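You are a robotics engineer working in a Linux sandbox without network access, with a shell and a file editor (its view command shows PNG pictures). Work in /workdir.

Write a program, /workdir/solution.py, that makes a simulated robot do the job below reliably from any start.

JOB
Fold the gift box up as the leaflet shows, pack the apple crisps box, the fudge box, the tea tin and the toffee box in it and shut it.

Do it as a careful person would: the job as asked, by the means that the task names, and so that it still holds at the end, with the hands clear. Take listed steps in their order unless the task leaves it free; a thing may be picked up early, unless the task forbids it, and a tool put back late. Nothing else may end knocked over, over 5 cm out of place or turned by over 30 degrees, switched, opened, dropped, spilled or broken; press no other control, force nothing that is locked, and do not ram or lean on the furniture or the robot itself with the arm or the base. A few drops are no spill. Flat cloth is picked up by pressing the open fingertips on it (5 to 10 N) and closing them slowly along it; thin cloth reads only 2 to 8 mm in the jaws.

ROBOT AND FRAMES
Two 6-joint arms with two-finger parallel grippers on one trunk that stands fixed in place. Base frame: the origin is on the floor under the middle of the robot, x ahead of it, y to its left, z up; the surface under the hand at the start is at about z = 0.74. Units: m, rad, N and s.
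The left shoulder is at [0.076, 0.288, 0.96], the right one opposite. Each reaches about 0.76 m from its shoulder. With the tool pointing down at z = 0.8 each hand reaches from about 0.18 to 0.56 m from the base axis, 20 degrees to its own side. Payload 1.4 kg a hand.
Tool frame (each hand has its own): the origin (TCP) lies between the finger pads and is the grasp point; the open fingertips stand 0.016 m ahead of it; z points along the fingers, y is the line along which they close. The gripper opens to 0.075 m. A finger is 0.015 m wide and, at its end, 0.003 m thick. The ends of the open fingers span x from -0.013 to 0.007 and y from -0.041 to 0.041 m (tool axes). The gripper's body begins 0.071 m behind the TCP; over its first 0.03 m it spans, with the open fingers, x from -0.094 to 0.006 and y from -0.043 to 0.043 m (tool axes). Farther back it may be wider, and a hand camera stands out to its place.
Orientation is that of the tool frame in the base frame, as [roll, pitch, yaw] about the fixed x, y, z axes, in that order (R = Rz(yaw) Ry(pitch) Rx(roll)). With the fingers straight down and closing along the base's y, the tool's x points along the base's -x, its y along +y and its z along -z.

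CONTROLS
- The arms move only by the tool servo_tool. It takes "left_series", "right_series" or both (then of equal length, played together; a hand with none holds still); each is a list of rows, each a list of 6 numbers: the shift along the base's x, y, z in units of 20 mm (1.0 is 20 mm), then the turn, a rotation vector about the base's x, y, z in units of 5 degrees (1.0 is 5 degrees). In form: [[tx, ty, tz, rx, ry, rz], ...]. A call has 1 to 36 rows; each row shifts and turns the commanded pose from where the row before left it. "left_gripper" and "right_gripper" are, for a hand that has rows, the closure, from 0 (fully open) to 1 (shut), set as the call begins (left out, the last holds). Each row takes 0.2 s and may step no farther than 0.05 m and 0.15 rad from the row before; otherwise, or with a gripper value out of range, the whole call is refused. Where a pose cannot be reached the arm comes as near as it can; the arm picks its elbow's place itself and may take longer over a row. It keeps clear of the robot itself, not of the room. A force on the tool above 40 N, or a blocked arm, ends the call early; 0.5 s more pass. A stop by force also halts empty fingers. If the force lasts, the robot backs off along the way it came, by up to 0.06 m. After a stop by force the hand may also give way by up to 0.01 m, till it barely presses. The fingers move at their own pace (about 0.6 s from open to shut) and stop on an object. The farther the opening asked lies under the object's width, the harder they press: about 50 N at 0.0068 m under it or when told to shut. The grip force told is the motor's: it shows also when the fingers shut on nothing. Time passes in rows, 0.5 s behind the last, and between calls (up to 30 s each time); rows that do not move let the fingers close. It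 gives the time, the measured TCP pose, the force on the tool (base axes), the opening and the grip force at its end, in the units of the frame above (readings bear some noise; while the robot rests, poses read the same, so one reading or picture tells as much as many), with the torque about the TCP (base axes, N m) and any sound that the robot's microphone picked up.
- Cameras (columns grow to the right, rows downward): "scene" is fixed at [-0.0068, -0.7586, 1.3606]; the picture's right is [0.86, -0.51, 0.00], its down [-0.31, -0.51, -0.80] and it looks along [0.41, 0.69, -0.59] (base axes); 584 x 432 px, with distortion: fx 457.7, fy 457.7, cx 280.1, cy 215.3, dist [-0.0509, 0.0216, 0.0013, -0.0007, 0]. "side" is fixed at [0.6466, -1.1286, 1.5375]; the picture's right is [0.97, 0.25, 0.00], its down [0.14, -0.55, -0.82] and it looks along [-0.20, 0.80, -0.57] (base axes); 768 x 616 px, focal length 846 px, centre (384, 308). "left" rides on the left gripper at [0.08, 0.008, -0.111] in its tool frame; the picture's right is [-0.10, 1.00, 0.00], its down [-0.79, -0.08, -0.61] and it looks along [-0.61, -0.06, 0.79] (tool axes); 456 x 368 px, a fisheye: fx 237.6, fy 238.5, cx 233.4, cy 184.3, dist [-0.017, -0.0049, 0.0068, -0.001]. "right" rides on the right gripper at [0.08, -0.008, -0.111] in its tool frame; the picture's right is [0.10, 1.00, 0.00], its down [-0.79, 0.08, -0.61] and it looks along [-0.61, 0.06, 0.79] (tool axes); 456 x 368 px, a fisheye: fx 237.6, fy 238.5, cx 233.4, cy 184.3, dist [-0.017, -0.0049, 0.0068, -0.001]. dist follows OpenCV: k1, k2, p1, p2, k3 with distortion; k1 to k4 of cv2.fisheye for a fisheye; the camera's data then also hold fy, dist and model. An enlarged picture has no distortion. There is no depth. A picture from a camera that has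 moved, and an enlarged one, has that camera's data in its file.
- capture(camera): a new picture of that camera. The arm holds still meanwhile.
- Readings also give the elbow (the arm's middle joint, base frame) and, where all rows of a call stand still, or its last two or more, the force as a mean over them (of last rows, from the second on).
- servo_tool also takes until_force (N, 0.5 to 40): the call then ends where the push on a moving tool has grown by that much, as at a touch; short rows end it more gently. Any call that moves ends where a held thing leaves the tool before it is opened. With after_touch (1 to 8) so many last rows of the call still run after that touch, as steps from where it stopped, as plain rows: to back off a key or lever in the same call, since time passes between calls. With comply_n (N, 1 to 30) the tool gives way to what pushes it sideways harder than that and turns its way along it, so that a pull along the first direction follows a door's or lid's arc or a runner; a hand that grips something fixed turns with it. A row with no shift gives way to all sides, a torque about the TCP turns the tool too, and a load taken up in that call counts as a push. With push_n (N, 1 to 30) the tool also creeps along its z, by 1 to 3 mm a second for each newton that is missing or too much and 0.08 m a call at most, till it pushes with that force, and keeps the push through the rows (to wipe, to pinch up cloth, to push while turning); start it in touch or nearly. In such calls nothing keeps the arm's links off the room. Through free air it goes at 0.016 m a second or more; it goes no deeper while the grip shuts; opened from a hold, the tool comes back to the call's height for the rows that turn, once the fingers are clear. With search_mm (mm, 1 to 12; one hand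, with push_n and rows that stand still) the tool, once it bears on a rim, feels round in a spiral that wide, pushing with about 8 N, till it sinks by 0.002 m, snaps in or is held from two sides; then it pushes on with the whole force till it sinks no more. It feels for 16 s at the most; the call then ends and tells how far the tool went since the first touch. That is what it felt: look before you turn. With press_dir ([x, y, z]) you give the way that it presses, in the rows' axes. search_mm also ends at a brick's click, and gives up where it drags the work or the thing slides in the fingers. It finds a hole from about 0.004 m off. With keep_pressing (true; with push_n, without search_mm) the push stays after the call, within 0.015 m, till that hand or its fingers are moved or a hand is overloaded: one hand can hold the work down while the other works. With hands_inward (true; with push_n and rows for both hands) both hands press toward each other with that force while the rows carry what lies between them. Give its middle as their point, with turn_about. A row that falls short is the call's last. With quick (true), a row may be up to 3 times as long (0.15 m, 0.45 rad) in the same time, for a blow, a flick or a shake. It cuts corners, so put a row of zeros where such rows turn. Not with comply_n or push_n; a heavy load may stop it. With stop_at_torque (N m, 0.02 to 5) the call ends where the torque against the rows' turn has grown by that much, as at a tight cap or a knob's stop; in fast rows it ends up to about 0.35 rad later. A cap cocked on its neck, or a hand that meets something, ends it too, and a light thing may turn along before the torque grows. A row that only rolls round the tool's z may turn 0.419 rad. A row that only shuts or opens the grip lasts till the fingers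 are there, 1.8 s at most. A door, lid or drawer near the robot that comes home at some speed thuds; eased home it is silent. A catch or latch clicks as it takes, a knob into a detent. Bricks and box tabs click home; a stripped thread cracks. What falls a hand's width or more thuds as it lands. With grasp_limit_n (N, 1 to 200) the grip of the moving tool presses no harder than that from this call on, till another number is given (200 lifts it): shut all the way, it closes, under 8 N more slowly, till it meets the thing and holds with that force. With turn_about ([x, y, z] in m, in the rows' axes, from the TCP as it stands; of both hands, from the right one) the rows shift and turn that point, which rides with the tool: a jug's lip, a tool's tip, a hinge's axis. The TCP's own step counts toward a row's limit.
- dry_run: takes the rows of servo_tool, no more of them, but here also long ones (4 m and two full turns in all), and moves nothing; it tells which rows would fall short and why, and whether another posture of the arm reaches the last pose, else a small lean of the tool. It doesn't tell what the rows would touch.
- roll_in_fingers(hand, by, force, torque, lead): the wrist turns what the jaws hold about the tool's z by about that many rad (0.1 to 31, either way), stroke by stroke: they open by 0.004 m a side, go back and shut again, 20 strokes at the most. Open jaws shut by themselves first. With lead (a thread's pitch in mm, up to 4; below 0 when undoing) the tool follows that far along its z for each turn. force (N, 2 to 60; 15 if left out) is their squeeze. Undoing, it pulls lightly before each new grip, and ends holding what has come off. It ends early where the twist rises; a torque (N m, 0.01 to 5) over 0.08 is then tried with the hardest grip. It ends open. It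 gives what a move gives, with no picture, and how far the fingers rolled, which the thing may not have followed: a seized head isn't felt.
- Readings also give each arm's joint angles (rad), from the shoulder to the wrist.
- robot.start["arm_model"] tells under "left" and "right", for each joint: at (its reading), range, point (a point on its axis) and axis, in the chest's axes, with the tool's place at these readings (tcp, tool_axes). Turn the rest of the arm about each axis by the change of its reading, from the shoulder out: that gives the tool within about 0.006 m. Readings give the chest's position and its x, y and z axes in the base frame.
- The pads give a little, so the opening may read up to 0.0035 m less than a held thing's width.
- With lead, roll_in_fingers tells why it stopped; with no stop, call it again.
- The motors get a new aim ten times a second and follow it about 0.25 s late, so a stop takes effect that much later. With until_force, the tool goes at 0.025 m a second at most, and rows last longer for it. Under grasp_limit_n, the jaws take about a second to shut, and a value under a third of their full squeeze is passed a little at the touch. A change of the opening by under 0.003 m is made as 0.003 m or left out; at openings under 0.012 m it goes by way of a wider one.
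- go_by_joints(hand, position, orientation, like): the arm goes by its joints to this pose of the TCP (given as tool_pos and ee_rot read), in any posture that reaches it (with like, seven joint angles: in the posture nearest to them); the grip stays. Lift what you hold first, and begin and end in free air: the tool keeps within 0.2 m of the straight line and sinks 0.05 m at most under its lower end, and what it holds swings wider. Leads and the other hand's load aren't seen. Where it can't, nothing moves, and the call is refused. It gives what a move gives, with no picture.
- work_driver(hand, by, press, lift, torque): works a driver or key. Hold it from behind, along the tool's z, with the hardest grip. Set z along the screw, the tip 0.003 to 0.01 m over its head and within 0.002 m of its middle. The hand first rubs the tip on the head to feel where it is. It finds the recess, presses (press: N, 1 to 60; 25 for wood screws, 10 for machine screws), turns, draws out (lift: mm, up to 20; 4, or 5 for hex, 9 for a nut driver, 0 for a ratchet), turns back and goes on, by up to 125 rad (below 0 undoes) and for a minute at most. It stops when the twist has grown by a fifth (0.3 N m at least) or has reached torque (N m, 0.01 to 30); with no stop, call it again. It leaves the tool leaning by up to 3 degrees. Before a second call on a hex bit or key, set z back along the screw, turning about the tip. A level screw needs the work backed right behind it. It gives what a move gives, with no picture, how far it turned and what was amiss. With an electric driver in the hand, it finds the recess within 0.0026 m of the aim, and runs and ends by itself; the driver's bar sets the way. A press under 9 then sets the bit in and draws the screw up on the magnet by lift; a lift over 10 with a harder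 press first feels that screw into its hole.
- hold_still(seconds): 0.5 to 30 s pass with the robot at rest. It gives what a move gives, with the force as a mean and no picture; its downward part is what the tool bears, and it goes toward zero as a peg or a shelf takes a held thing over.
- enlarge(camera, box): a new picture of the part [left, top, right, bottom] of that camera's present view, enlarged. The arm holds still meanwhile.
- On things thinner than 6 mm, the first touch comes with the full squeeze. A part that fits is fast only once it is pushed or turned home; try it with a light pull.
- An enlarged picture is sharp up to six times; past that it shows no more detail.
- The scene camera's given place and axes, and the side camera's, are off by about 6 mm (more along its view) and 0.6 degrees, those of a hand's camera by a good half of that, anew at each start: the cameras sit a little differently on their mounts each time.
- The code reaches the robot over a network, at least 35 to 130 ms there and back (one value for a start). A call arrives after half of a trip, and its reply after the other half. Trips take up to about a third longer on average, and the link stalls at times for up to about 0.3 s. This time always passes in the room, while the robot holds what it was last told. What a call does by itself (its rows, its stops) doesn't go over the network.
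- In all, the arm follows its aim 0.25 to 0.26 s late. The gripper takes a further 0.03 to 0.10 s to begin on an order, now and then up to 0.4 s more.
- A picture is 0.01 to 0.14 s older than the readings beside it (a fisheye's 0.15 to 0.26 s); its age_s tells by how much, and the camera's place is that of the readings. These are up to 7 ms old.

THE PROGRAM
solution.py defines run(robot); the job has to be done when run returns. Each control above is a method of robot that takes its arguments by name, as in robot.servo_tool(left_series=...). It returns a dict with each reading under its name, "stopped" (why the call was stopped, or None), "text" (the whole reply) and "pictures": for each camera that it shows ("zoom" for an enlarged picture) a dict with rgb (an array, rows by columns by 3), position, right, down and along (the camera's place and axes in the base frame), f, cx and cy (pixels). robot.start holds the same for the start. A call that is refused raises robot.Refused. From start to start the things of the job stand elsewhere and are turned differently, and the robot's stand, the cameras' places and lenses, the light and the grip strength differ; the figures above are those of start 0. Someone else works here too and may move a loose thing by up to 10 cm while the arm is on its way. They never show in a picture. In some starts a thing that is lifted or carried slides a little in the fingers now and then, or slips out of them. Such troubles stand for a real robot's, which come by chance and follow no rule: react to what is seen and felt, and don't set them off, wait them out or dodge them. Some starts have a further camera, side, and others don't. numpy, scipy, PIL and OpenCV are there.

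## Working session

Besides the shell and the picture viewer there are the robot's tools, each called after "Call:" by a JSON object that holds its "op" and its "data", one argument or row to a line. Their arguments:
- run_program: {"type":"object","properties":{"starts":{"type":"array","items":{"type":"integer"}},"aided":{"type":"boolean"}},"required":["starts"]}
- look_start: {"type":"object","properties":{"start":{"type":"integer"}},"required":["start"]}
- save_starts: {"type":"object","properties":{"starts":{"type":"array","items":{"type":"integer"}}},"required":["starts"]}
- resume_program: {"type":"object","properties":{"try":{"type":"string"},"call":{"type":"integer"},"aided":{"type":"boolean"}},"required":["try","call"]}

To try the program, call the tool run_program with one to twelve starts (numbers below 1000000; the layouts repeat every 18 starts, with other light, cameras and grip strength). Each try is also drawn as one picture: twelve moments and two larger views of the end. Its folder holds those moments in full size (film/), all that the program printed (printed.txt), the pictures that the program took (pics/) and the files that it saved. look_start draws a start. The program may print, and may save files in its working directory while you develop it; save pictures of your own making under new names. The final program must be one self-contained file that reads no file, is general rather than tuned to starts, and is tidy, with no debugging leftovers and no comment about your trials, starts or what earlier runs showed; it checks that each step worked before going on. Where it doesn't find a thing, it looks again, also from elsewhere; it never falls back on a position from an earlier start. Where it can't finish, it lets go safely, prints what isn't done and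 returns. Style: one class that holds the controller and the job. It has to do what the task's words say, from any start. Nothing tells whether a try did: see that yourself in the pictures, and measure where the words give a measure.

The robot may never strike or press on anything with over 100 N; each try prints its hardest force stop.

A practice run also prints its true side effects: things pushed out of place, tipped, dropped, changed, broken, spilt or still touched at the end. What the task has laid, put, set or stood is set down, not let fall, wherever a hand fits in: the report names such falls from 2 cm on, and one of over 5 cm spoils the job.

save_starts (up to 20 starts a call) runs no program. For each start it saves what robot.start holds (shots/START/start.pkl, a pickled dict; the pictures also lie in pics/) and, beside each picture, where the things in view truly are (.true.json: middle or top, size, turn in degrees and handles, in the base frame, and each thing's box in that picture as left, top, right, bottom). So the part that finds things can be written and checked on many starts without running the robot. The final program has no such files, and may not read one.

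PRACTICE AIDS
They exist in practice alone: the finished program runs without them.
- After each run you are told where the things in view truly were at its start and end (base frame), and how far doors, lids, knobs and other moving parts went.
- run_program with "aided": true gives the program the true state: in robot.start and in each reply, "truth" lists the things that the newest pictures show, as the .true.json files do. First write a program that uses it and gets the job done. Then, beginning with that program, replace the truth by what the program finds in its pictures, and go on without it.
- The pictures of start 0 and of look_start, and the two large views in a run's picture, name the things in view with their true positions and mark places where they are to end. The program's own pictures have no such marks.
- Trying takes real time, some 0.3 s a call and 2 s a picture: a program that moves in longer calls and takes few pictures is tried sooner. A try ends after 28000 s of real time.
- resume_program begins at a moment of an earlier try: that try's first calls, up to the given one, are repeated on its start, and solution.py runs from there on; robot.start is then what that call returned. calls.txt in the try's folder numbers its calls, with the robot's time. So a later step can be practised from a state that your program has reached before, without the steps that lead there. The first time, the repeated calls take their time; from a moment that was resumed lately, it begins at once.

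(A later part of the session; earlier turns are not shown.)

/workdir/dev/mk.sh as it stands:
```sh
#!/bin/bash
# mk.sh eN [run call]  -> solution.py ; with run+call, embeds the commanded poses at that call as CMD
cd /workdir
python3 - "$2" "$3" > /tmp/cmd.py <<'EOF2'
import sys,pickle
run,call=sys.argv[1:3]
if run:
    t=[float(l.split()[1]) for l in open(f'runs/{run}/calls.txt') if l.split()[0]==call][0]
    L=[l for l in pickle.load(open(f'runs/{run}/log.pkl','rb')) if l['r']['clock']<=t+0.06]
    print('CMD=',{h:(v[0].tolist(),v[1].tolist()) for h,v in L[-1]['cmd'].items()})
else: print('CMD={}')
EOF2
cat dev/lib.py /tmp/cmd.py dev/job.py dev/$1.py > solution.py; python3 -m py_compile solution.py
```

```bash
cd /workdir; cat src/p6_sides.py src/p7_pack.py src/p8_run.py
```

```text
    # ---------------------------------------------------------------- the side walls

    def abreast(self, hand, point, lean, finger=0, force=(0, 0), moment=0, u=-22, back=-20):
        """A loaded pose at the hand's own side of the box. Point and force are given as (outward, up)."""
        side = SIDE[hand]
        return self.press(hand, [u, point[0] * side, point[1]], tilt(0, back, lean * side),
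                          [0, force[0] * side, force[1]], (6, finger * side, 0), X * moment * side)

    def follow(self, holder):
        """Let the box's place go with the hand that holds it."""
        tip = self.pose(holder)[0]
        if self.anchor is not None:
            self.box = self.box + np.r_[(tip - self.anchor)[:2], 0]
        self.anchor = tip

    def lift_side(self, hand):
        """While the other hand tips the box, get a finger under the side panel, lift it and pinch it."""
        side, holder = SIDE[hand], OTHER[hand]
        held = self.pose(holder)

        def tipped(angle):
            return self.loaded(holder, self.hinged(held, [0, -105 * side, 0], X * side, angle), -Z * 10,
                               X * side * np.interp(angle, [0, 4, 7], [-0.8, 0, 0.14]))

        def under(angle, force):
            point = SIDE_CREASE + 130.5 * arc(angle) + 2 * arc(angle - 90) - 20 * arc(36)
            return self.abreast(hand, point, 54, 28, force * arc(angle + 90))

        self.approach(hand, self.abreast(hand, [215, 130], 20), FULL_GAP, height=110)
        self.locate(hand)
        self.anchor = held[0]
        ready = self.abreast(hand, [258, 12], 54, 28)
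        self.travel(hand, shifted(ready, Z * 40), gap=56)
        self.play({holder: [tipped(angle) for angle in (2, 4, 6, 7, 7)], hand: [shifted(ready, Z * 20), ready]})
        self.move(hand, [self.abreast(hand, [217, 12], 54, 28)], step=12)
        #D self.peek('under')
        self.play({holder: [tipped(angle) for angle in range(6, -1, -1)],
                   hand: [under(angle, (angle - 12) / 7) for angle in np.linspace(13, 20, 7)]})
        self.move(hand, [under(angle, 1.4) for angle in (24, 28, 32, 36)])
        self.follow(holder)
        #D self.peek('side up')
        self.move(hand, [self.at_ridge(hand, 36, 36, out, finger) for out, finger in ((30, 11), (-1, 4), (-1, 0))],
                  20, step=12)
        return 1.3 < self.grip(hand, 0, squeeze=200) < 5

    def at_ridge(self, hand, outer, inner, out, finger=0, force=(0, 0), moment=0):
        """The jaws round the inner wall, their tips near the ridge; both walls' slopes are given."""
        point = SIDE_CREASE + WALL_HEIGHT * arc(outer) + out * arc(inner)
        return self.abreast(hand, point, 90 - inner, finger, force, moment)

    def crease_side(self, hand):
        """Kink a side panel at its ridge and raise its outer wall, so that both will give way there later."""
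        for _ in range(3):
            if self.lift_side(hand):
                break
            self.move(hand, [self.at_ridge(hand, 36, 36, 100)], 56, step=20)
        else:
            raise RuntimeError('a side panel could not be lifted')
        kink = ((32, 50, 1), (26, 62, 2), (20, 72, 3), (14, 82, 3), (8, 90, 3), (3, 96, 4), (0, 103, 6),
                (0, 113, 8), (0, 113, 8))
        self.move(hand, [self.at_ridge(hand, outer, inner, 1.5, 0, (0, -force), 0.3) for outer, inner, force in kink],
                  step=12)
        #D self.peek('kinked')
        self.move(hand, [self.at_ridge(hand, 3, 101, 2, 0, (0, -2))]
                  + [self.at_ridge(hand, outer, 92, 2, 0, 2.5 * min(1, outer / 25) * arc(outer + 90))
                     for outer in (*range(10, 91, 10), 92, 92)])
        #D self.peek('raised')
        self.move(hand, [self.at_ridge(hand, outer, inner, 2) for outer, inner in ((80, 95), (65, 100), (50, 100))])
        self.follow(OTHER[hand])
        self.move(hand, [self.at_ridge(hand, 50, 100, out) for out in (2, 85)], 37, step=20)
        self.folds.update({('outer', SIDE[hand]): 42, ('ridge', SIDE[hand]): 47})
        #D self.peek('side free')

    def prepare_sides(self):
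        """With the back wall held upright, each hand in turn creases its side panel."""
        holder = self.raise_wall('left', WORKPLACE, press=10)
        for hand in OTHER[holder], holder:
            if hand == holder:
                self.hand_over(OTHER[hand])
                self.swing(OTHER[hand], 93, press=10)
            self.crease_side(hand)

    def clamp_ears(self, hand):
        """Pinch both ears of one side together, while the other hand brings the two walls upright."""
        side, helper = SIDE[hand], OTHER[hand]
        tool = tilt(0, -30)
        point = np.array([2, EAR_CREASE * side, 23])
        self.approach(hand, backed(self.at(point, tool), 120), FULL_GAP, height=135)
        self.locate(hand)
        self.move(hand, [backed(self.at(point, tool), 55)] * 2, 26, step=25)
        self.settle(hand, self.at(point, tool))
        self.grip(hand, 0, rows=5, squeeze=14)
        self.move(hand, [self.loaded(hand, self.aim(hand), -Z * 5)] * 2)
        #D self.peek('clamped')
        del self.ears[helper]
        self.move(helper, [self.at(self.tip(helper), tilt(0, -36))] * 2, step=20)
        self.grip(helper, 22, rows=1)
        ear = self.at([-26, -EAR_CREASE * side, 37], tilt(0, -34))
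        self.move(helper, [ear] * 2, step=12)
        self.grip(helper, 0, squeeze=200)
        self.move(helper, [self.loaded(helper, self.hinged(ear, FRONT_CREASE, Y, angle), -Z * force, Y * moment)
                           for angle, force, moment in [(4, 5, 0.1), (8, 10, 0.25)] + [(10, 15, 0.4)] * 3])
        self.grip(hand, 0, rows=2, squeeze=200)
        self.move(hand, [self.press(hand, self.tip(hand), tool, -Z * 10, moment=X * side * -0.5)] * 2)
        ear = self.hinged(ear, FRONT_CREASE, Y, 9)
        self.move(helper, [ear] * 2, step=20)
        self.move(helper, [ear, ear, shifted(ear, Z * 100)], 22, step=25)
        self.folds.update(front=90, back=90)
        #D self.peek('walls upright')

    def view_side(self, hand, **doubts):
        self.approach(hand, self.abreast(hand, [200, 170], 20), FULL_GAP, height=135)
        self.locate(hand, **doubts)
        self.anchor = self.pose(OTHER[hand])[0]

    def roll_side(self, hand):
        """Raise the outer wall with one finger while the other rolls the inner wall down into the box.

        Returns whether the fingers got down on both sides of the wall."""
        def raising(outer, radius, lean, gap, force=0, away=(0, 0)):
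            point = SIDE_CREASE + radius * arc(outer) + 2 * arc(outer - 90) + away
            return self.abreast(hand, point, lean, gap / 2, force * arc(outer + 90), u=4, back=-25)

        def rolling(inner, radius, lean, force, u=4, back=-25):
            point = [96.2, 64.8] + radius * arc(90 + inner) + 2.5 * arc(inner)
            gap = (104.5 - point[0]) / cos(lean)
            self.move(hand, [self.abreast(hand, point, lean, -gap / 2, (0, -force), u=u, back=back)] * 2, gap)

        low = np.clip(self.folds['outer', SIDE[hand]] - 3, 15, 35)
        self.travel(hand, raising(low, 53, 50, 58, 0, (75, 60)), gap=58)
        self.move(hand, [raising(low, 53, 50, 58, 0, (70, 0))] * 2, step=25)
        self.move(hand, [raising(low, 53, 50, 58, 0.5), raising(45, 53, 50, 58, 1)], step=12)
        #D self.peek('funnel')
        for outer, radius, lean, gap in ((60, 52, 42, 50), (75, 51, 35, 45), (90, 48, 32, 42)):
            self.move(hand, [raising(outer, radius, lean, gap, outer / 30)] * 2, gap, step=12)
        self.follow(OTHER[hand])
        #D self.peek('outer up')
        for step in ((110, 28, 30, 4), (130, 35, 22, 3.5), (150, 41, 10, 3)):
            rolling(*step)
        self.follow(OTHER[hand])
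        if self.tip(hand)[2] > 48:
            return False
        rolling(152, 43, 3, 0, 22, -47)
        self.follow(OTHER[hand])
        #D self.peek('rolled')
        return True

    def latch_side(self, hand):
        """Hold the rolled wall lightly shut and press its ridge down with the palm. Returns whether the tabs clicked."""
        point, tool = np.array([22, 99.7 * SIDE[hand], 26]), tilt(0, -47)
        palm, astride = point + tool @ PALM_EDGE, self.at(point, tool)
        self.move(hand, [self.at(point - Y * SIDE[hand] * inward, tool) for inward in (10, 8, 6, 4, 2, 0, 0, 0)],
                  0, squeeze=6)
        heard = self.heard
        for attempt in range(4):
            #D self.peek('squeezed'); self.tell('at', hand); print(self.reply[hand + '_grip_force'])
            if 'click' not in heard and (attempt or self.gap(hand) > 10.5):
                for gap, squeeze, rows in ((0, 25, 4), (14, 25, 2), (0, 6 - attempt / 2, 7)):
                    self.move(hand, [astride] * rows, gap, squeeze=squeeze)
                    heard += self.heard
            for force, height in ((5, 69), (9, 68), (13, 67), (16, 66)):
                if 'click' not in heard:
                    pose = self.press(hand, [*palm[:2], height], tilt(0, -47 - 0.6 * max(0, force - 10)),
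                                      [1, 0, -force], PALM_EDGE)
                    self.move(hand, [pose] * 3)
                    heard += self.heard
            self.move(hand, [astride] * 3)
            if 'click' in heard:
                break
        self.grip(hand, 30, rows=2, squeeze=200)
        #D self.peek('latched %s' % heard.count('click'))
        return 'click' in heard

    def close_side(self, hand):
        side = SIDE[hand]
        states = [{('outer', side): outer, ('ridge', side): ridge, ('inner', side): inner}
                  for outer, ridge, inner in ((90, 82, 98), (52, 43, 58), (50, 55, 3))]
        for _ in range(4):
            if self.roll_side(hand) and self.latch_side(hand):
                return self.folds.update(states[0])
            self.move(hand, [shifted(self.aim(hand), [-20, 0, 110])], 44, step=20)
            self.follow(OTHER[hand])
            self.view_side(hand, maybe=states)
        raise RuntimeError('the tabs of a side wall did not click')

    def let_go(self, hand):
        pose = self.at(self.tip(hand), tilt(0, -30))
        self.move(hand, [pose] * 2)
        self.move(hand, [pose, pose, shifted(pose, [-10, 0, 110])], 30, step=25)

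    def roll_sides(self):
        """Close one side while the ears of the other are clamped, then hold that wall and close the second."""
        for _ in range(3):
            first = next(iter(self.ears))
            second = OTHER[first]
            self.clamp_ears(second)
            self.view_side(first, loose=[('outer', SIDE[first])], maybe=[{'back': 44}])
            if self.folds['back'] > 80:
                break
            self.let_go(second)
            self.folds['front'] = 83
            self.raise_wall(first, WORKPLACE, press=10)
        else:
            raise RuntimeError('the front and back walls could not be held upright')
        self.close_side(first)
        tool, point = tilt(0, -30), np.array([-2, 99.7 * SIDE[first], 22])
        self.move(first, [self.at(point + Z * 8, tool)] + [self.at(point, tool)] * 2)
        self.require(6 < self.grip(first, 0, rows=4, squeeze=200) < 13, 'a side wall did not stay rolled')
        self.move(first, [self.press(first, self.tip(first), tool, -Z * 8)] * 2)
        self.let_go(second)
        self.view_side(second, loose=[('outer', SIDE[second])])
        self.close_side(second)
        for hand in second, first:
            self.let_go(hand)
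        #D self.peek('tray')

    # ---------------------------------------------------------------- packing

    def over_box(self, hand):
        """A pose from which the hand's camera looks into the box."""
        return self.at([-35, 60 * SIDE[hand], 135], tilt(-90 * SIDE[hand], -10))

    def beside_box(self, hand):
        return shifted(self.over_box(hand), self.axes() @ Y * 250 * SIDE[hand])

    def share_seen(self, view, name, centre):
        """How much of the picture round a point of the box has an item's colour."""
        points = centre + np.mgrid[-24:25:3, -36:37:3, 0:1].reshape(3, -1).T
        pixels = self.project(view, self.eye(view), points @ self.axes().T + self.world([0, 0, 0]))
        return self.sample(np.float32(self.coloured(view, name)), pixels).mean()

    def stow(self, hand, name, u, v, lean):
        """Take an item and set it down in the box, its length along v. Returns whether it got there."""
        side, (_, width, height) = SIDE[hand], ITEMS[name][0]
        offset, tool = self.pick(hand, name)
        heading = turn(Y, lean) @ turn(Z, -90 * side * np.sign(-tool[0, 0]))

        def pose(lift, ahead=0, across=v):
            base = np.array([u - ahead, across, CARD + width / 2 * abs(sin(lean)) + lift])
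            return self.at(base + heading @ offset, heading @ tool)

        self.travel(hand, pose(45, u + 30, 300 * side))
        if self.holds(hand, name):
            self.travel(hand, pose(75, u + 30, 200 * side), pose(75, max(0, u - 20)))
        if not self.holds(hand, name):
            return False
        self.settle(hand, pose(66, max(0, u - 27)))
        self.move(hand, [pose(35, max(0, u - 32)), pose(10), pose(-1), pose(-1)], step=12)
        #D self.peek('set down'); self.tell('down', hand)
        self.require((self.pose(hand)[0] - pose(0)[0])[2] < 14, 'the %s did not go into the box' % name)
        self.grip(hand, width + 7)
        self.move(hand, [backed(self.aim(hand), 95)], step=20)
        return True

    def pack_items(self):
        """Two rows of two. The row by the lid comes first, with the hand leant away from the lid."""
        taken = []
        for hand in SIDE:
            self.approach(hand, self.beside_box(hand), FULL_GAP, height=100)
        self.travel('left', self.over_box('left'))
        self.locate('left')
        self.travel('left', self.beside_box('left'))
        for index, name in enumerate(ITEMS):
            u, lean = (35, -18) if index < 2 else (-21, -5)
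            for _ in range(4):
                hand = self.hand_for(name)
                near = SIDE[hand] if index % 2 == 0 else -np.sign(taken[-1])
                v = near * (45 if near == SIDE[hand] else 33)
                stowed = self.stow(hand, name, u, v, lean)
                self.travel(hand, self.over_box(hand), gap=FULL_GAP)
                self.locate(hand)
                seen = self.share_seen(self.look(hand), name, np.array([u, v, ITEMS[name][0][2]]))
                #D print('  seen', name, seen); self.peek('packed')
                self.travel(hand, self.beside_box(hand))
                if stowed or seen > 0.1:
                    break
                self.scout(name)
            else:
                raise RuntimeError('the %s could not be packed' % name)
            taken.append(v)

    # ---------------------------------------------------------------- the lid

    def wing_pose(self, hand, wing, lid=0, away=(0, 0, 0)):
        """The jaws round the hand's own wing, with the wing and the lid folded so far."""
        crease = LID_CREASE + Y * 92.5 * SIDE[hand]
        pose = self.at(crease + [-44, 0, 83] + np.multiply(away, [1, SIDE[hand], 1]), tilt(0, -26))
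        return self.hinged(self.hinged(pose, crease, Z * SIDE[hand], wing - 90), LID_CREASE, -Y, lid)

    def fold_wings(self):
        """Both hands fold the wings in and bring the lid down by them till they dip into the box."""
        for hand in SIDE:
            for _ in range(3):
                self.travel(hand, self.beside_box(hand), gap=FULL_GAP)
                self.travel(hand, backed(self.wing_pose(hand, 0), 90))
                self.locate(hand, loose=['lid'])
                pose = self.wing_pose(hand, 0, self.folds['lid'] + self.folds['back'] - 90)
                self.move(hand, [backed(pose, 50)] * 2, 40, step=25)
                self.settle(hand, pose)
                if 1.3 < self.grip(hand, 0, rows=4, squeeze=200) < 5:
                    break
                self.move(hand, [pose, pose, backed(pose, 90)], 40)
            else:
                raise RuntimeError('a wing was missed')
        origin, ways = self.box, {hand: [] for hand in SIDE}
        for share in np.linspace(0, 1, 17):
            self.box = origin + (np.array([435, 0, 0]) - origin) * share
            for hand, way in ways.items():
                way.append(self.wing_pose(hand, 94 * share))
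        for hand, way in ways.items():
            way += way[-1:] + [self.loaded(hand, self.wing_pose(hand, 94, lid), -Z * 2, -Y * 0.15)
                               for lid in (*range(4, 51, 4), 51, 51)]
        self.require(self.play(ways) and min(map(self.gap, SIDE)) > 1.3, 'the wings could not be folded')
        self.folds.update({'lid': 50, ('wing', 1): 90, ('wing', -1): 90})
        #D self.peek('wings')

    def leave_wing(self, hand):
        self.move(hand, [self.wing_pose(hand, 92, 51)] * 3, 10)
        self.move(hand, [self.wing_pose(hand, 92, 51, away) for away in
                         ((0, 0, 14), (-2, 0, 27), (-2, 0, 27), (-2, 30, 28), (0, 70, 28))])

    def on_lid(self, lid, flap):
        """Two points of the box's frame at one distance from the flap's crease: on the flap and on the lid."""
        def along(angle):
            return Z * cos(angle) - X * sin(angle)

        crease = LID_CREASE + [0, -55, 2.5] + LID_LENGTH * along(lid)
        return (crease + 36 * along(lid + flap) + 1.5 * along(lid + flap - 90),
                crease - 36 * along(lid) + 1.5 * along(lid - 90))

    def tuck_flap(self):
        """The right hand folds the flap between its fingertips, while the left keeps the lid from sinking."""
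        def tool(lean):
            return turn(Y, -lean) @ tilt(90, 0, -22)

        def one(lid, flap, force):
            return self.press('right', self.on_lid(lid, flap)[0], tool(2), -Z * force, fingertip(tool(2), -X, 64))

        def both(lid, flap, force):
            return self.press('right', sum(self.on_lid(lid, flap)) / 2, tool(lid + flap / 2 - 90), -Z * force)

        def rear(lid, lean, gap, force):
            return self.press('right', self.on_lid(lid, 0)[1], tool(lean), -Z * force, fingertip(tool(lean), X, gap))

        def prop(out, force=0):
            return self.abreast('left', [86, 63] + out * arc(36), 54, 0, (0, -force), u=-49, back=-18)

        self.leave_wing('right')
        self.move('right', [shifted(self.aim('right'), [0, -20, 60])], step=30)
        above = shifted(one(54, 0, 0), Z * 40)
        self.travel('right', shifted(above, -Y * 125), gap=FULL_GAP)
        self.locate('right', loose=['lid'])
        above = shifted(one(54, 0, 0), Z * 40)
        self.travel('right', above, gap=64)
        self.move('right', [one(49, 0, 1.5)] * 2, step=12)
        self.leave_wing('left')
        self.move('left', [prop(70)] * 2, 0, step=25)
        self.move('left', [prop(20), prop(0), prop(0), prop(0, 10), prop(0, 10)], step=12)
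        #D self.peek('propped')
        self.move('right', [one(54, flap, 5) for flap in (0, 15, 30, 45, 60, 60)], step=12)
        for flap in (72, 86, 100, 112, 121):
            self.move('right', [both(54, flap, 7)] * 3, np.linalg.norm(np.subtract(*self.on_lid(54, flap))), step=12)
        #D self.peek('flap')
        self.move('right', [both(54, flap, 3)] * 2)
        self.move('left', [prop(0), prop(70)], step=20)
        self.move('right', [both(lid, flap, 4) for lid in (60, 60, 66, 66, 72, 72)], step=8)
        #D self.peek('carried')
        self.move('right', [rear(73, 25, 40, 4)])
        self.move('right', [rear(75, 10, 60, 4)] * 2, 60)
        self.move('right', [rear(lid, 10, 60, 4) for lid in (80, 85, 90)] + [rear(90, 10, 60, 10)] * 3)
        self.move('right', [rear(90, 10, 60, 0), shifted(rear(90, 10, 60, 0), Z * 80)], step=20)
        self.folds.update(lid=88, flap=88)
        #D self.peek('shut')

    def shut_lid(self):
        self.fold_wings()
        self.tuck_flap()
        self.rest('left', height=110)
        for _ in range(3):
            self.approach('right', self.at([0, -190, 110], tilt(90, -5, -25)), FULL_GAP, height=110)
            self.locate('right', loose=['lid'])
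            if self.folds['lid'] > 85:
                return self.rest('right', height=110)
            self.hold('right', [-35, -10, LID_CREASE[2] + 1.5], tilt(0, -15), (0, 0, -14), look=False)
            self.unhold('right')
        raise RuntimeError('the lid did not stay shut')

    # ---------------------------------------------------------------- the job

    def withdraw(self):
        """Set down an item that is still held, open both hands and lift them clear."""
        for hand in SIDE:
            try:
                if 30 < self.gap(hand) < 60 and self.reply[hand + '_grip_force'] > 4:
                    tip, tool = self.pose(hand)
                    self.move(hand, [(tip * [1, 1, 0] + Z * 12, tool)], step=10)
                self.move(hand, [self.pose(hand)] * 3, min(self.gap(hand) + 20, FULL_GAP))
                self.move(hand, [self.raised(self.aim(hand), 150)])
            except self.robot.Refused as refusal:
                print('The %s hand could not be drawn back: %s' % (hand, refusal))

    def run(self):
        steps = [('find the blank and the items', self.survey),
                 ('set the items aside', self.clear_table),
                 ('fold the back ears', self.back_ears),
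                 ('fold the back wall', self.back_wall),
                 ('fold the front wall', self.front_wall),
                 ('fold the front ears', self.front_ears),
                 ('crease the side walls', self.prepare_sides),
                 ('roll and latch the side walls', self.roll_sides),
                 ('pack the items', self.pack_items),
                 ('shut the lid', self.shut_lid)]
        for index, (_, step) in enumerate(steps):
            try:
                step()
            except (RuntimeError, self.robot.Refused) as trouble:
                self.withdraw()
                print('Stopped: %s. Not done: %s.' % (trouble, ', '.join(what for what, _ in steps[index:])))
                return
        print('The box is folded, packed and shut.')


def run(robot):
    GiftBoxJob(robot).run()
```

```bash
cd /workdir; cat src/p2_vision.py; cat src/dev_base.py; cat src/mk.sh; cat ALL
```

```text
    # ---------------------------------------------------------------- cameras

    def look(self, camera):
        self.reply = self.robot.hold_still(seconds=0.5)
        return self.view(camera, self.robot.capture(camera=camera)['pictures'][camera])

    def view(self, camera, picture):
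        """A picture just taken, white-balanced, with the camera's place as the robot gives it."""
        view = dict(picture, camera=camera)
        place = np.array(view['position']) * 1000 - TABLE
        axes = np.array([view['right'], view['down'], view['along']]).T
        if camera in SIDE:
            tip, tool = view['reading'] = self.reading(camera)
            place, axes = tool.T @ (place - tip), tool.T @ axes
        view['mount'] = place, axes
        colour = cv2.GaussianBlur(view['rgb'].astype(np.float32), (0, 0), 0.7) + 8
        light = colour.mean(axis=2)
        grey = (colour.min(axis=2) > 0.75 * colour.max(axis=2)) & (light > 70) & (light < 245)
        if grey.any():
            colour /= np.median(colour[grey] / light[grey, None], axis=0)
        rows, columns = np.indices(light.shape)
        if view.get('model') == 'fisheye':
            light[np.hypot(columns - view['cx'], rows - view['cy']) > view['f']] = 0
        view.update(colour=colour, light=light, tint=np.log(colour[..., 0] / colour[..., 2]))
        return view

    def eye(self, view, errors=None):
        """The true pose of the camera that took a picture."""
        place, axes = view['mount']
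        if view['camera'] not in SIDE:
            errors = self.scene_error if errors is None else errors
            return place + errors[:3], spin(errors[3:]) @ axes
        errors = self.errors[view['camera']] if errors is None else errors
        tip, tool = self.truly(view['camera'], view['reading'], errors)
        return tip + tool @ (place + errors[12:15]), tool @ spin(errors[15:]) @ axes

    @staticmethod
    def project(view, eye, points):
        x, y, z = np.moveaxis((points - eye[0]) @ eye[1], -1, 0)
        if view.get('model') == 'fisheye':
            radius = np.hypot(x, y) + 1e-9
            angle = np.arctan2(radius, z)
            scale = angle * np.polyval([*view['dist'][::-1], 1], np.minimum(angle, 1.3) ** 2) / radius
            x, y = x * scale, y * scale
        else:
            k1, k2, p1, p2, k3 = view.get('dist', np.zeros(5))
            x, y = x / np.maximum(z, 1), y / np.maximum(z, 1)
            square = np.minimum(x * x + y * y, 1)
            scale = 1 + square * (k1 + square * (k2 + square * k3)) + 2 * p1 * y + 2 * p2 * x
            x, y = x * scale + p2 * square, y * scale + p1 * square
        return np.stack([view['cx'] + view['f'] * x, view['cy'] + view.get('fy', view['f']) * y], -1) - 0.5

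    @staticmethod
    def sample(picture, pixels):
        return map_coordinates(picture, [pixels[..., 1], pixels[..., 0]], order=1)

    # ---------------------------------------------------------------- finding the box

    @staticmethod
    def frames(box, folds):
        """For each half panel, the matrix and shift that take it from the flat blank into the world."""
        heading, halves = turn(Z, box[2]), []
        for side in (1, -1):
            frames = {}
            for name, (parent, point, axis, _) in PANELS.items():
                if parent is None:
                    frames[name] = heading * [1, side, 1], np.r_[box[:2], 0]
                    continue
                matrix, shift = frames[parent]
                fold = turn(axis, folds.get(name if name in ACROSS else (name, side), 0))
                crease = np.r_[point, CARD / 2]
                frames[name] = matrix @ fold, shift + matrix @ (crease - fold @ crease)
            halves += frames.values()
        return np.array([half[0] for half in halves]), np.array([half[1] for half in halves])

    @staticmethod
    def placed(frames, halves, points):
        return np.einsum('nij,nj->ni', frames[0][halves], points) + frames[1][halves]

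    @staticmethod
    def silhouette(shape, *faces):
        mask = np.zeros(shape, np.uint8)
        for face in faces:
            for half in range(2 * len(PANELS)):
                cv2.fillPoly(mask, [np.int32(np.clip(face[RIM_HALF == half], -2000, 2000) * 8)], 1, shift=3)
        return mask

    def search(self, views, yaws):
        """Roughly where the box is, by sliding its outline over plan views of the table."""
        cell, reach = 6, 64
        grid = np.stack(np.meshgrid(np.arange(0, 900, cell), np.arange(-600, 600, cell), [0]), -1)[:, :, 0]
        scores = np.zeros((len(yaws),) + grid.shape[:2])
        for view in views:
            eye = self.eye(view)
            pixels = self.project(view, eye, grid)
            tint, lit = self.sample(view['tint'], pixels), self.sample(view['light'], pixels) > 60
            green = self.sample(np.log(view['colour'][..., 1] / view['colour'][..., 2]), pixels)
            card = (tint > 0.22) & (green > 0.45 * tint) & (green < 0.9 * tint)
            plan = np.float32(lit * (1.0 * card - (np.abs(tint) < 0.15)))
            for score, yaw in zip(scores, yaws):
                rim = self.placed(self.frames([*self.box[:2], yaw], self.folds), RIM_HALF, RIM) - eye[0]
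                shadow = eye[0] + rim * eye[0][2] / np.maximum(-rim[:, 2:], 20)
                mask = self.silhouette((2 * reach + 1,) * 2, (shadow[:, :2] - self.box[:2]) / cell + reach)
                pattern = np.float32(2.0 * mask - cv2.dilate(mask, np.ones((13, 13))))
                score += cv2.filter2D(plan, -1, pattern, borderType=cv2.BORDER_CONSTANT)
        best, row, column = np.unravel_index(scores.argmax(), scores.shape)
        return np.r_[grid[row, column, :2], yaws[best]].astype(float)

    def edges(self, view, eye, frames, reach):
        """Points of the box's outline, their outward normals and the card's edge as seen near each."""
        low, high, ahead = (self.project(view, eye, self.placed(frames, RIM_HALF, RIM + shift))
                            for shift in (0, Z * CARD, RIM_ALONG))
        mask = np.float32(self.silhouette(view['light'].shape, low, high))
        normal = (ahead - low)[:, ::-1] * [1, -1]
        length = np.linalg.norm(normal, axis=1, keepdims=True) + 1e-9
        normal /= length
        normal[self.sample(mask, (low + high) / 2 + normal * 5) > 0.5] *= -1
        upper = np.sum((high - low) * normal, axis=1, keepdims=True) > 0
        pixels = np.where(upper, high, low)
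        free = self.sample(mask, pixels[:, None] + normal[:, None] * [[2], [4], [7]]).max(axis=1) < 0.5
        steps = np.arange(-reach - 2, reach + 2.01, 0.5)
        line = pixels[:, None] + normal[:, None] * steps[:, None]
        tint, light = self.sample(view['tint'], line), self.sample(view['light'], line)
        lit = (light[:, 8:] > 0.6 * light[:, :-8]) & (light[:, :-8] > 40)
        drop = (0.3 * (tint[:, :-8] - tint[:, 8:]) + tint[:, 2:-6] - tint[:, 6:-2]) * lit
        drop *= np.abs(tint[:, 8:]) < 0.6 * tint[:, :-8]
        best = np.clip(drop.argmax(axis=1), 1, drop.shape[1] - 2)
        before, peak, after = (drop[np.arange(len(best)), best + step] for step in (-1, 0, 1))
        offset = steps[4:-4][best] + 0.25 * (before - after) / (before - 2 * peak + after - 1e-9)
        usable = free & RIM_STRAIGHT & (length[:, 0] > 0.15)
        found = usable & (peak > 0.17) & (peak >= before) & (peak >= after)
        seen = pixels + normal * offset[:, None]
        return RIM_HALF[found], (RIM + upper * Z * CARD)[found], normal[found], seen[found]

    def align(self, views, box, start, spread, eye_spread, loose=()):
        """Fit the box's place, the loose folds and the cameras' poses to the edges in the pictures.

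        Returns them with the number of edge points that agree and the covariance of the fit."""
        eyes = [self.eye(view) for view in views]
        spreads = np.r_[spread, [12] * len(loose), np.tile(np.repeat(eye_spread, 3), len(views))]

        def unpack(values):
            change = values * spreads
            folds = {**start, **{key: start.get(key, 0) + more for key, more in zip(loose, change[3:])}}
            moved = [(eye[0] + error[:3], spin(error[3:]) @ eye[1])
                     for eye, error in zip(eyes, change[3 + len(loose):].reshape(-1, 6))]
            return box + change[:3], folds, moved

        def misses(values):
            place, folds, moved = unpack(values)
            frames = self.frames(place, folds)
            return np.concatenate([np.sum((self.project(view, eye, self.placed(frames, halves, points)) - seen)
                                          * normal, axis=1)
                                   for view, eye, (halves, points, normal, seen) in zip(views, moved, marks)])

        values = np.zeros(len(spreads))
        for reach in (24, 16, 10, 6, 4, 3, 3):
            place, folds, moved = unpack(values)
            marks = [self.edges(view, eye, self.frames(place, folds), reach) for view, eye in zip(views, moved)]
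            miss = left = misses(values)
            slopes = np.array([misses(values + nudge) - miss for nudge in np.eye(len(values)) * 0.01]) / 0.01
            for scale in np.geomspace(reach / 2, max(0.6, reach / 8), 8):
                weighted = slopes / (1 + (left / scale) ** 2) / (2.5 * scale) ** 2
                covariance = np.linalg.inv(weighted @ slopes.T + np.eye(len(values)))
                step = -covariance @ (weighted @ miss + values)
                left = miss + step @ slopes
            values = values + step
        return (*unpack(values), int(np.sum(np.abs(left) < 1)), covariance * np.outer(spreads, spreads))

    def resect(self, view):
        """Find the camera's pose in the box's frame from the flat blank. Returns whether enough of it shows."""
        box = self.search([view], self.box[2] + np.arange(-16, 17, 2))
        _, _, ((place, axes),), count, covariance = self.align([view], box, {}, [0.001] * 3, [30, 0.1])
        heading = turn(Z, box[2])
        view['seen from'] = heading.T @ (place - np.r_[box[:2], 0]), heading.T @ axes
        floor = np.diag(np.repeat([0.8, 0.003], 3) ** 2)
        view['weight'] = np.linalg.cholesky(np.linalg.inv(covariance[3:, 3:] / 2 + floor)).T
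        return count > 100

    def adjust(self, views):
        """Fit the arms' and cameras' errors and the box's place to resected views. Returns each one's misfit."""
        spreads = np.r_[ARM_ERRORS, ARM_ERRORS, SCENE_ERRORS, 100, 100, 20]

        def unpack(values):
            left, right, scene, box = np.split(values * spreads, [18, 36, 42])
            return {'left': left, 'right': right, 'scene': scene}, self.box + box

        def misses(values):
            errors, box = unpack(values)
            heading, rows = turn(Z, box[2]), []
            for view in views:
                place, axes = self.eye(view, errors[view['camera']])
                seen = np.r_[box[:2], 0] + heading @ view['seen from'][0], heading @ view['seen from'][1]
                rows.append(view['weight'] @ np.r_[seen[0] - place, between(axes, seen[1])])
            return np.concatenate(rows + [values])

        fit = least_squares(misses, np.zeros(len(spreads)), loss='soft_l1', f_scale=2.5, ftol=1e-4)
        errors, self.box = unpack(fit.x)
        self.scene_error = errors.pop('scene')
        self.errors = errors
        return np.linalg.norm(fit.fun[:-len(spreads)].reshape(-1, 6), axis=1)

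    # ---------------------------------------------------------------- finding the items

    @staticmethod
    def coloured(view, name):
        """The pixels that have an item's colour."""
        _, (low, high), strong = ITEMS[name]
        hue, saturation, _ = np.moveaxis(cv2.cvtColor(view['colour'] / 255, cv2.COLOR_RGB2HSV), -1, 0)
        mask = np.uint8(((hue - low) % 360 < high - low) & (saturation > strong) & (view['light'] > 25))
        return cv2.morphologyEx(mask, cv2.MORPH_CLOSE, np.ones((3, 3)))

    def spot(self, view, name):
        """An item's x, y and heading in a picture, and the misfit of its outline as a share of its size."""
        size, mask = ITEMS[name][0], self.coloured(view, name)
        eye, directions = self.eye(view), arc(np.arange(0, 360, 15))
        grid = np.mgrid[100:850:10, -700:700:10, 15:16].reshape(3, -1).T
        pixels = self.project(view, eye, grid)

        def misses(values):
            corners = (CUBE * size) @ turn(Z, values[2]).T + [values[0], values[1], 0]
            return np.r_[(self.project(view, eye, corners) @ directions).max(axis=0) + values[3] - extent, values[3]]

        best = None, np.inf
        for contour in cv2.findContours(mask, cv2.RETR_EXTERNAL, cv2.CHAIN_APPROX_NONE)[0]:
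            if cv2.contourArea(cv2.convexHull(contour)) < 40:
                continue
            extent = (contour[:, 0] @ directions).max(axis=0) + 0.5
            distance = np.linalg.norm(pixels - contour[:, 0].mean(axis=0), axis=1)
            x, y, _ = grid[distance.argmin()]
            if distance.min() > 12 or abs(misses([x, y, 0, 0]).mean()) > 0.7 * extent.mean():
                continue
            fit = min((least_squares(misses, [x, y, heading, 0], max_nfev=15) for heading in (0, 45, 90, 135)),
                      key=lambda trial: trial.cost)
            misfit = np.sqrt(np.mean(fit.fun ** 2)) / extent.mean()
            if misfit < best[1]:
                best = fit.x[:3], misfit
        return best


# ======================================================================== DEV ONLY
import pickle, base64, traceback
STATE = None  # STATE_HERE


class Counter:
    def __init__(s, robot, n=0):
        s._r, s.n, s.start, s.Refused, s.log = robot, n, robot.start, robot.Refused, []

    truth = []

    def __getattr__(s, name):
        def call(**k):
            s.n += 1
            try:
                r = getattr(s._r, name)(**k)
            except s.Refused as e:
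                print('  !! refused', s.n, name, str(e)[:200])
                raise
            if r.get('stopped') or 'out of reach' in r['text']:
                print('  !! call', s.n, name, r.get('stopped'), [l[:260] for l in r['text'].split('\n') if 'out of reach' in l][:1])
            if 'truth' in r: s.truth = r['truth'] or s.truth
            s.log.append((s.n, name, {a: b for a, b in r.items() if a != 'pictures'}))
            return r
        return call


KEEP = 'errors scene_error command adrift box first_place folds items ears gauge cams anchor'.split()


class Dev(GiftBoxJob):
    verbose = True

    def __init__(s, robot):
        st = pickle.loads(base64.b64decode(STATE[min(STATE, key=lambda c: abs(c - robot.start['clock']))])) if STATE else {}
        super().__init__(Counter(robot, st.pop('n', 0)))
        s.gauge = None
        s.cams = {c: {k: (v.shape if k == 'rgb' else v) for k, v in p.items()} for c, p in robot.start['pictures'].items()}
        s.__dict__.update(st)
        if st: pickle.dump(dict(st, n=s.robot.n), open('state_%d.pkl' % s.robot.n, 'wb'))

    def mark(s, tag):
        print('== %s  call %d  t=%.0f' % (tag, s.robot.n, s.reply['clock']))
        pickle.dump(dict({k: getattr(s, k) for k in KEEP}, n=s.robot.n), open('state_%d.pkl' % s.robot.n, 'wb'))
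        pickle.dump(s.robot.log, open('log.pkl', 'wb'))

    def truth(s, r=None):
        return {t['name'].replace('gift box ', ''): t for t in s.robot.truth}

    def true_box(s, T):
        b = T['gift box']
        p = np.array([b['centre'][0] * 1000, b['centre'][1] * 1000, (b['yaw'] + 270) % 360 - 180])
        if s.gauge is None:
            s.gauge = p.copy(), s.box.copy()
        a, e = s.gauge
        return np.r_[e[:2] + turn(Z, e[2] - a[2])[:2, :2] @ (p - a)[:2], p[2] + e[2] - a[2]]

    def angles(s, T):
        ab = lambda n: ''.join(w[0] for w in n.split()) if n != 'lid' else n
        return ' '.join('%s=%.0f' % (ab(k), t['now']) for k, t in T.items() if 'now' in t and abs(t['now']) > 1.5)

    def peek(s, tag='', at=(0, 0, 30), size=400):
        cam = 'side' if 'side' in s.cams else 'scene'
        c = s.cams[cam]
        d = (s.world(at) + TABLE) / 1000 - c['position']
        z = d @ c['along']
        H, W = c['rgb'][:2]
        x, y, w = c['cx'] + c['f'] * (d @ c['right']) / z, c['cy'] + c['f'] * (d @ c['down']) / z, c['f'] * size / 2000 / z
        r = s.robot.enlarge(camera=cam, box=[int(max(0, x - w)), int(max(0, y - w * H / W)), int(min(W, x + w)), int(min(H, y + w * H / W))])
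        T = s.truth(r)
        print('  [%d] %s: %s' % (s.robot.n, tag, s.angles(T)), *(['| err %.0f %.0f %.1f' % tuple(s.true_box(T) - s.box), 'tilt', T['gift box']['tilt']] if 'gift box' in T else []),
              'gaps %.1f %.1f' % (s.gap('left'), s.gap('right')))
        cv2.imwrite('peek_%03d.jpg' % s.robot.n, list(r['pictures'].values())[0]['rgb'][..., ::-1])

    def tell(s, tag, hand, part=(0, 0, 0)):
        print('    %s %s tip' % (tag, hand[0]), np.round(s.tip(hand, part), 1), 'F', np.round(s.axes().T @ s.reply[hand + '_wrist_force'], 1), 'gap %.1f' % s.gap(hand))

    def survey(s):
        super().survey()
        s.gauge = None
        s.peek('surveyed')

    def adjust(s, views):
        m = super().adjust(views)
        print('  adjust', len(views), np.round(s.box, 1), np.round(m, 1))
        return m

    def report(s, views, f, loose):
        sd = np.sqrt(np.diag(f[4]))
        T = s.truth()
        print('  [%d] fit' % s.robot.n, ''.join(v['camera'][0] for v in views), 'n', f[3], '%.0f %.0f %.1f' % tuple(f[0]), 'moved %.0f %.0f %.1f' % tuple(f[0] - s.box),
              ' '.join('%s=%.0f(%.0f)' % (k if type(k) is str else k[0] + '%+d' % k[1], f[1][k], e) for k, e in zip(loose, sd[3:])),
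              *(['| err %.1f %.1f %.1f' % tuple(s.true_box(T) - f[0]), s.angles(T)] if 'gift box' in T else []))
        for v, e in zip(views, f[2]):
            im = np.ascontiguousarray(v['rgb'].copy())
            fr = s.frames(f[0], f[1])
            for pts, col in ((s.project(v, e, s.placed(fr, RIM_HALF, RIM))[::2], (255, 0, 255)), (s.edges(v, e, fr, 3)[3], (0, 255, 0))):
                for q in pts:
                    if abs(q).max() < 2000:
                        cv2.circle(im, (int(q[0] + .5), int(q[1] + .5)), 0, col, -1)
            cv2.imwrite('fit_%03d_%s.png' % (s.robot.n, v['camera']), im[..., ::-1])
        pickle.dump(([{k: x for k, x in v.items() if k not in ('colour', 'light', 'tint')} for v in views], s.box, s.folds, loose), open('views_%03d.pkl' % s.robot.n, 'wb'))

    def sight(s, name, views):
        m = super().sight(name, views)
        T = s.truth().get(name)
        print('  [%d] sight %s misfit %.3f' % (s.robot.n, name, m), np.round(s.items.get(name, 0)), *(['true', T['centre'], T['yaw'], T['tilt']] if T else []), 'gaps %.1f %.1f' % (s.gap('left'), s.gap('right')))
        return m

    def go(s, *steps):
        try:
            for step in steps:
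                name, *args = (step,) if type(step) is str else step
                getattr(s, name)(*args)
                s.mark(step)
        except Exception:
            print(traceback.format_exc()[-500:])
            pickle.dump(s.robot.log, open('log.pkl', 'wb'))
            s.peek('failed')

#!/bin/bash
# usage: mk.sh                     -> final solution.py
#        mk.sh "steps" [run call]  -> dev solution.py running these steps (python tuple text), optionally from a saved state
cd /workdir
cat src/p[0-9]*_*.py > build.py
python3 - "$@" <<'PY'
import sys,base64,ast,re
s=open('build.py').read(); a=sys.argv[1:]
if a:
    d=open('src/dev_base.py').read()
    if len(a)>1:
        import pickle
        S={[r['clock'] for n,_,r in pickle.load(open(f'runs/{run}/log.pkl','rb')) if n<=int(c) and 'clock' in r][-1]:base64.b64encode(open(f'runs/{run}/state_{c}.pkl','rb').read()) for run,c in zip(a[1::2],a[2::2])}
        d=d.replace('STATE = None','STATE = %r'%S)
    s=re.sub(r'^(\s*)#D ',r'\1',s,flags=re.M)
    s+=d+open('src/dev_more.py').read()+'\n\ndef run(robot):\n    Dev(robot).go(%s)\n'%a[0]
else: s=re.sub(r'^\s*#D .*\n','',s,flags=re.M)
ast.parse(s); open('solution.py','w').write(s)
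PY
python3 -m pyflakes build.py 2>/dev/null
'survey','clear_table','back_ears','back_wall','front_wall','front_ears','prepare_sides','roll_sides','pack_items','shut_lid'
```

```bash
cd /workdir; ls runs | tail -14; for d in runs/08[1-9] runs/09*; do echo $d; done | head -30; nproc
```

```text
090_start5
091_start5
092_start0
092_start12
092_start14
092_start16
092_start2
092_start3
092_start4
092_start5
092_start6
092_start7
092_start8
092_start9
runs/08[1-9]
runs/090_start0
runs/090_start1
runs/090_start10
runs/090_start12
runs/090_start3
runs/090_start5
runs/091_start5
runs/092_start0
runs/092_start12
runs/092_start14
runs/092_start16
runs/092_start2
runs/092_start3
runs/092_start4
runs/092_start5
runs/092_start6
runs/092_start7
runs/092_start8
runs/092_start9
2
```

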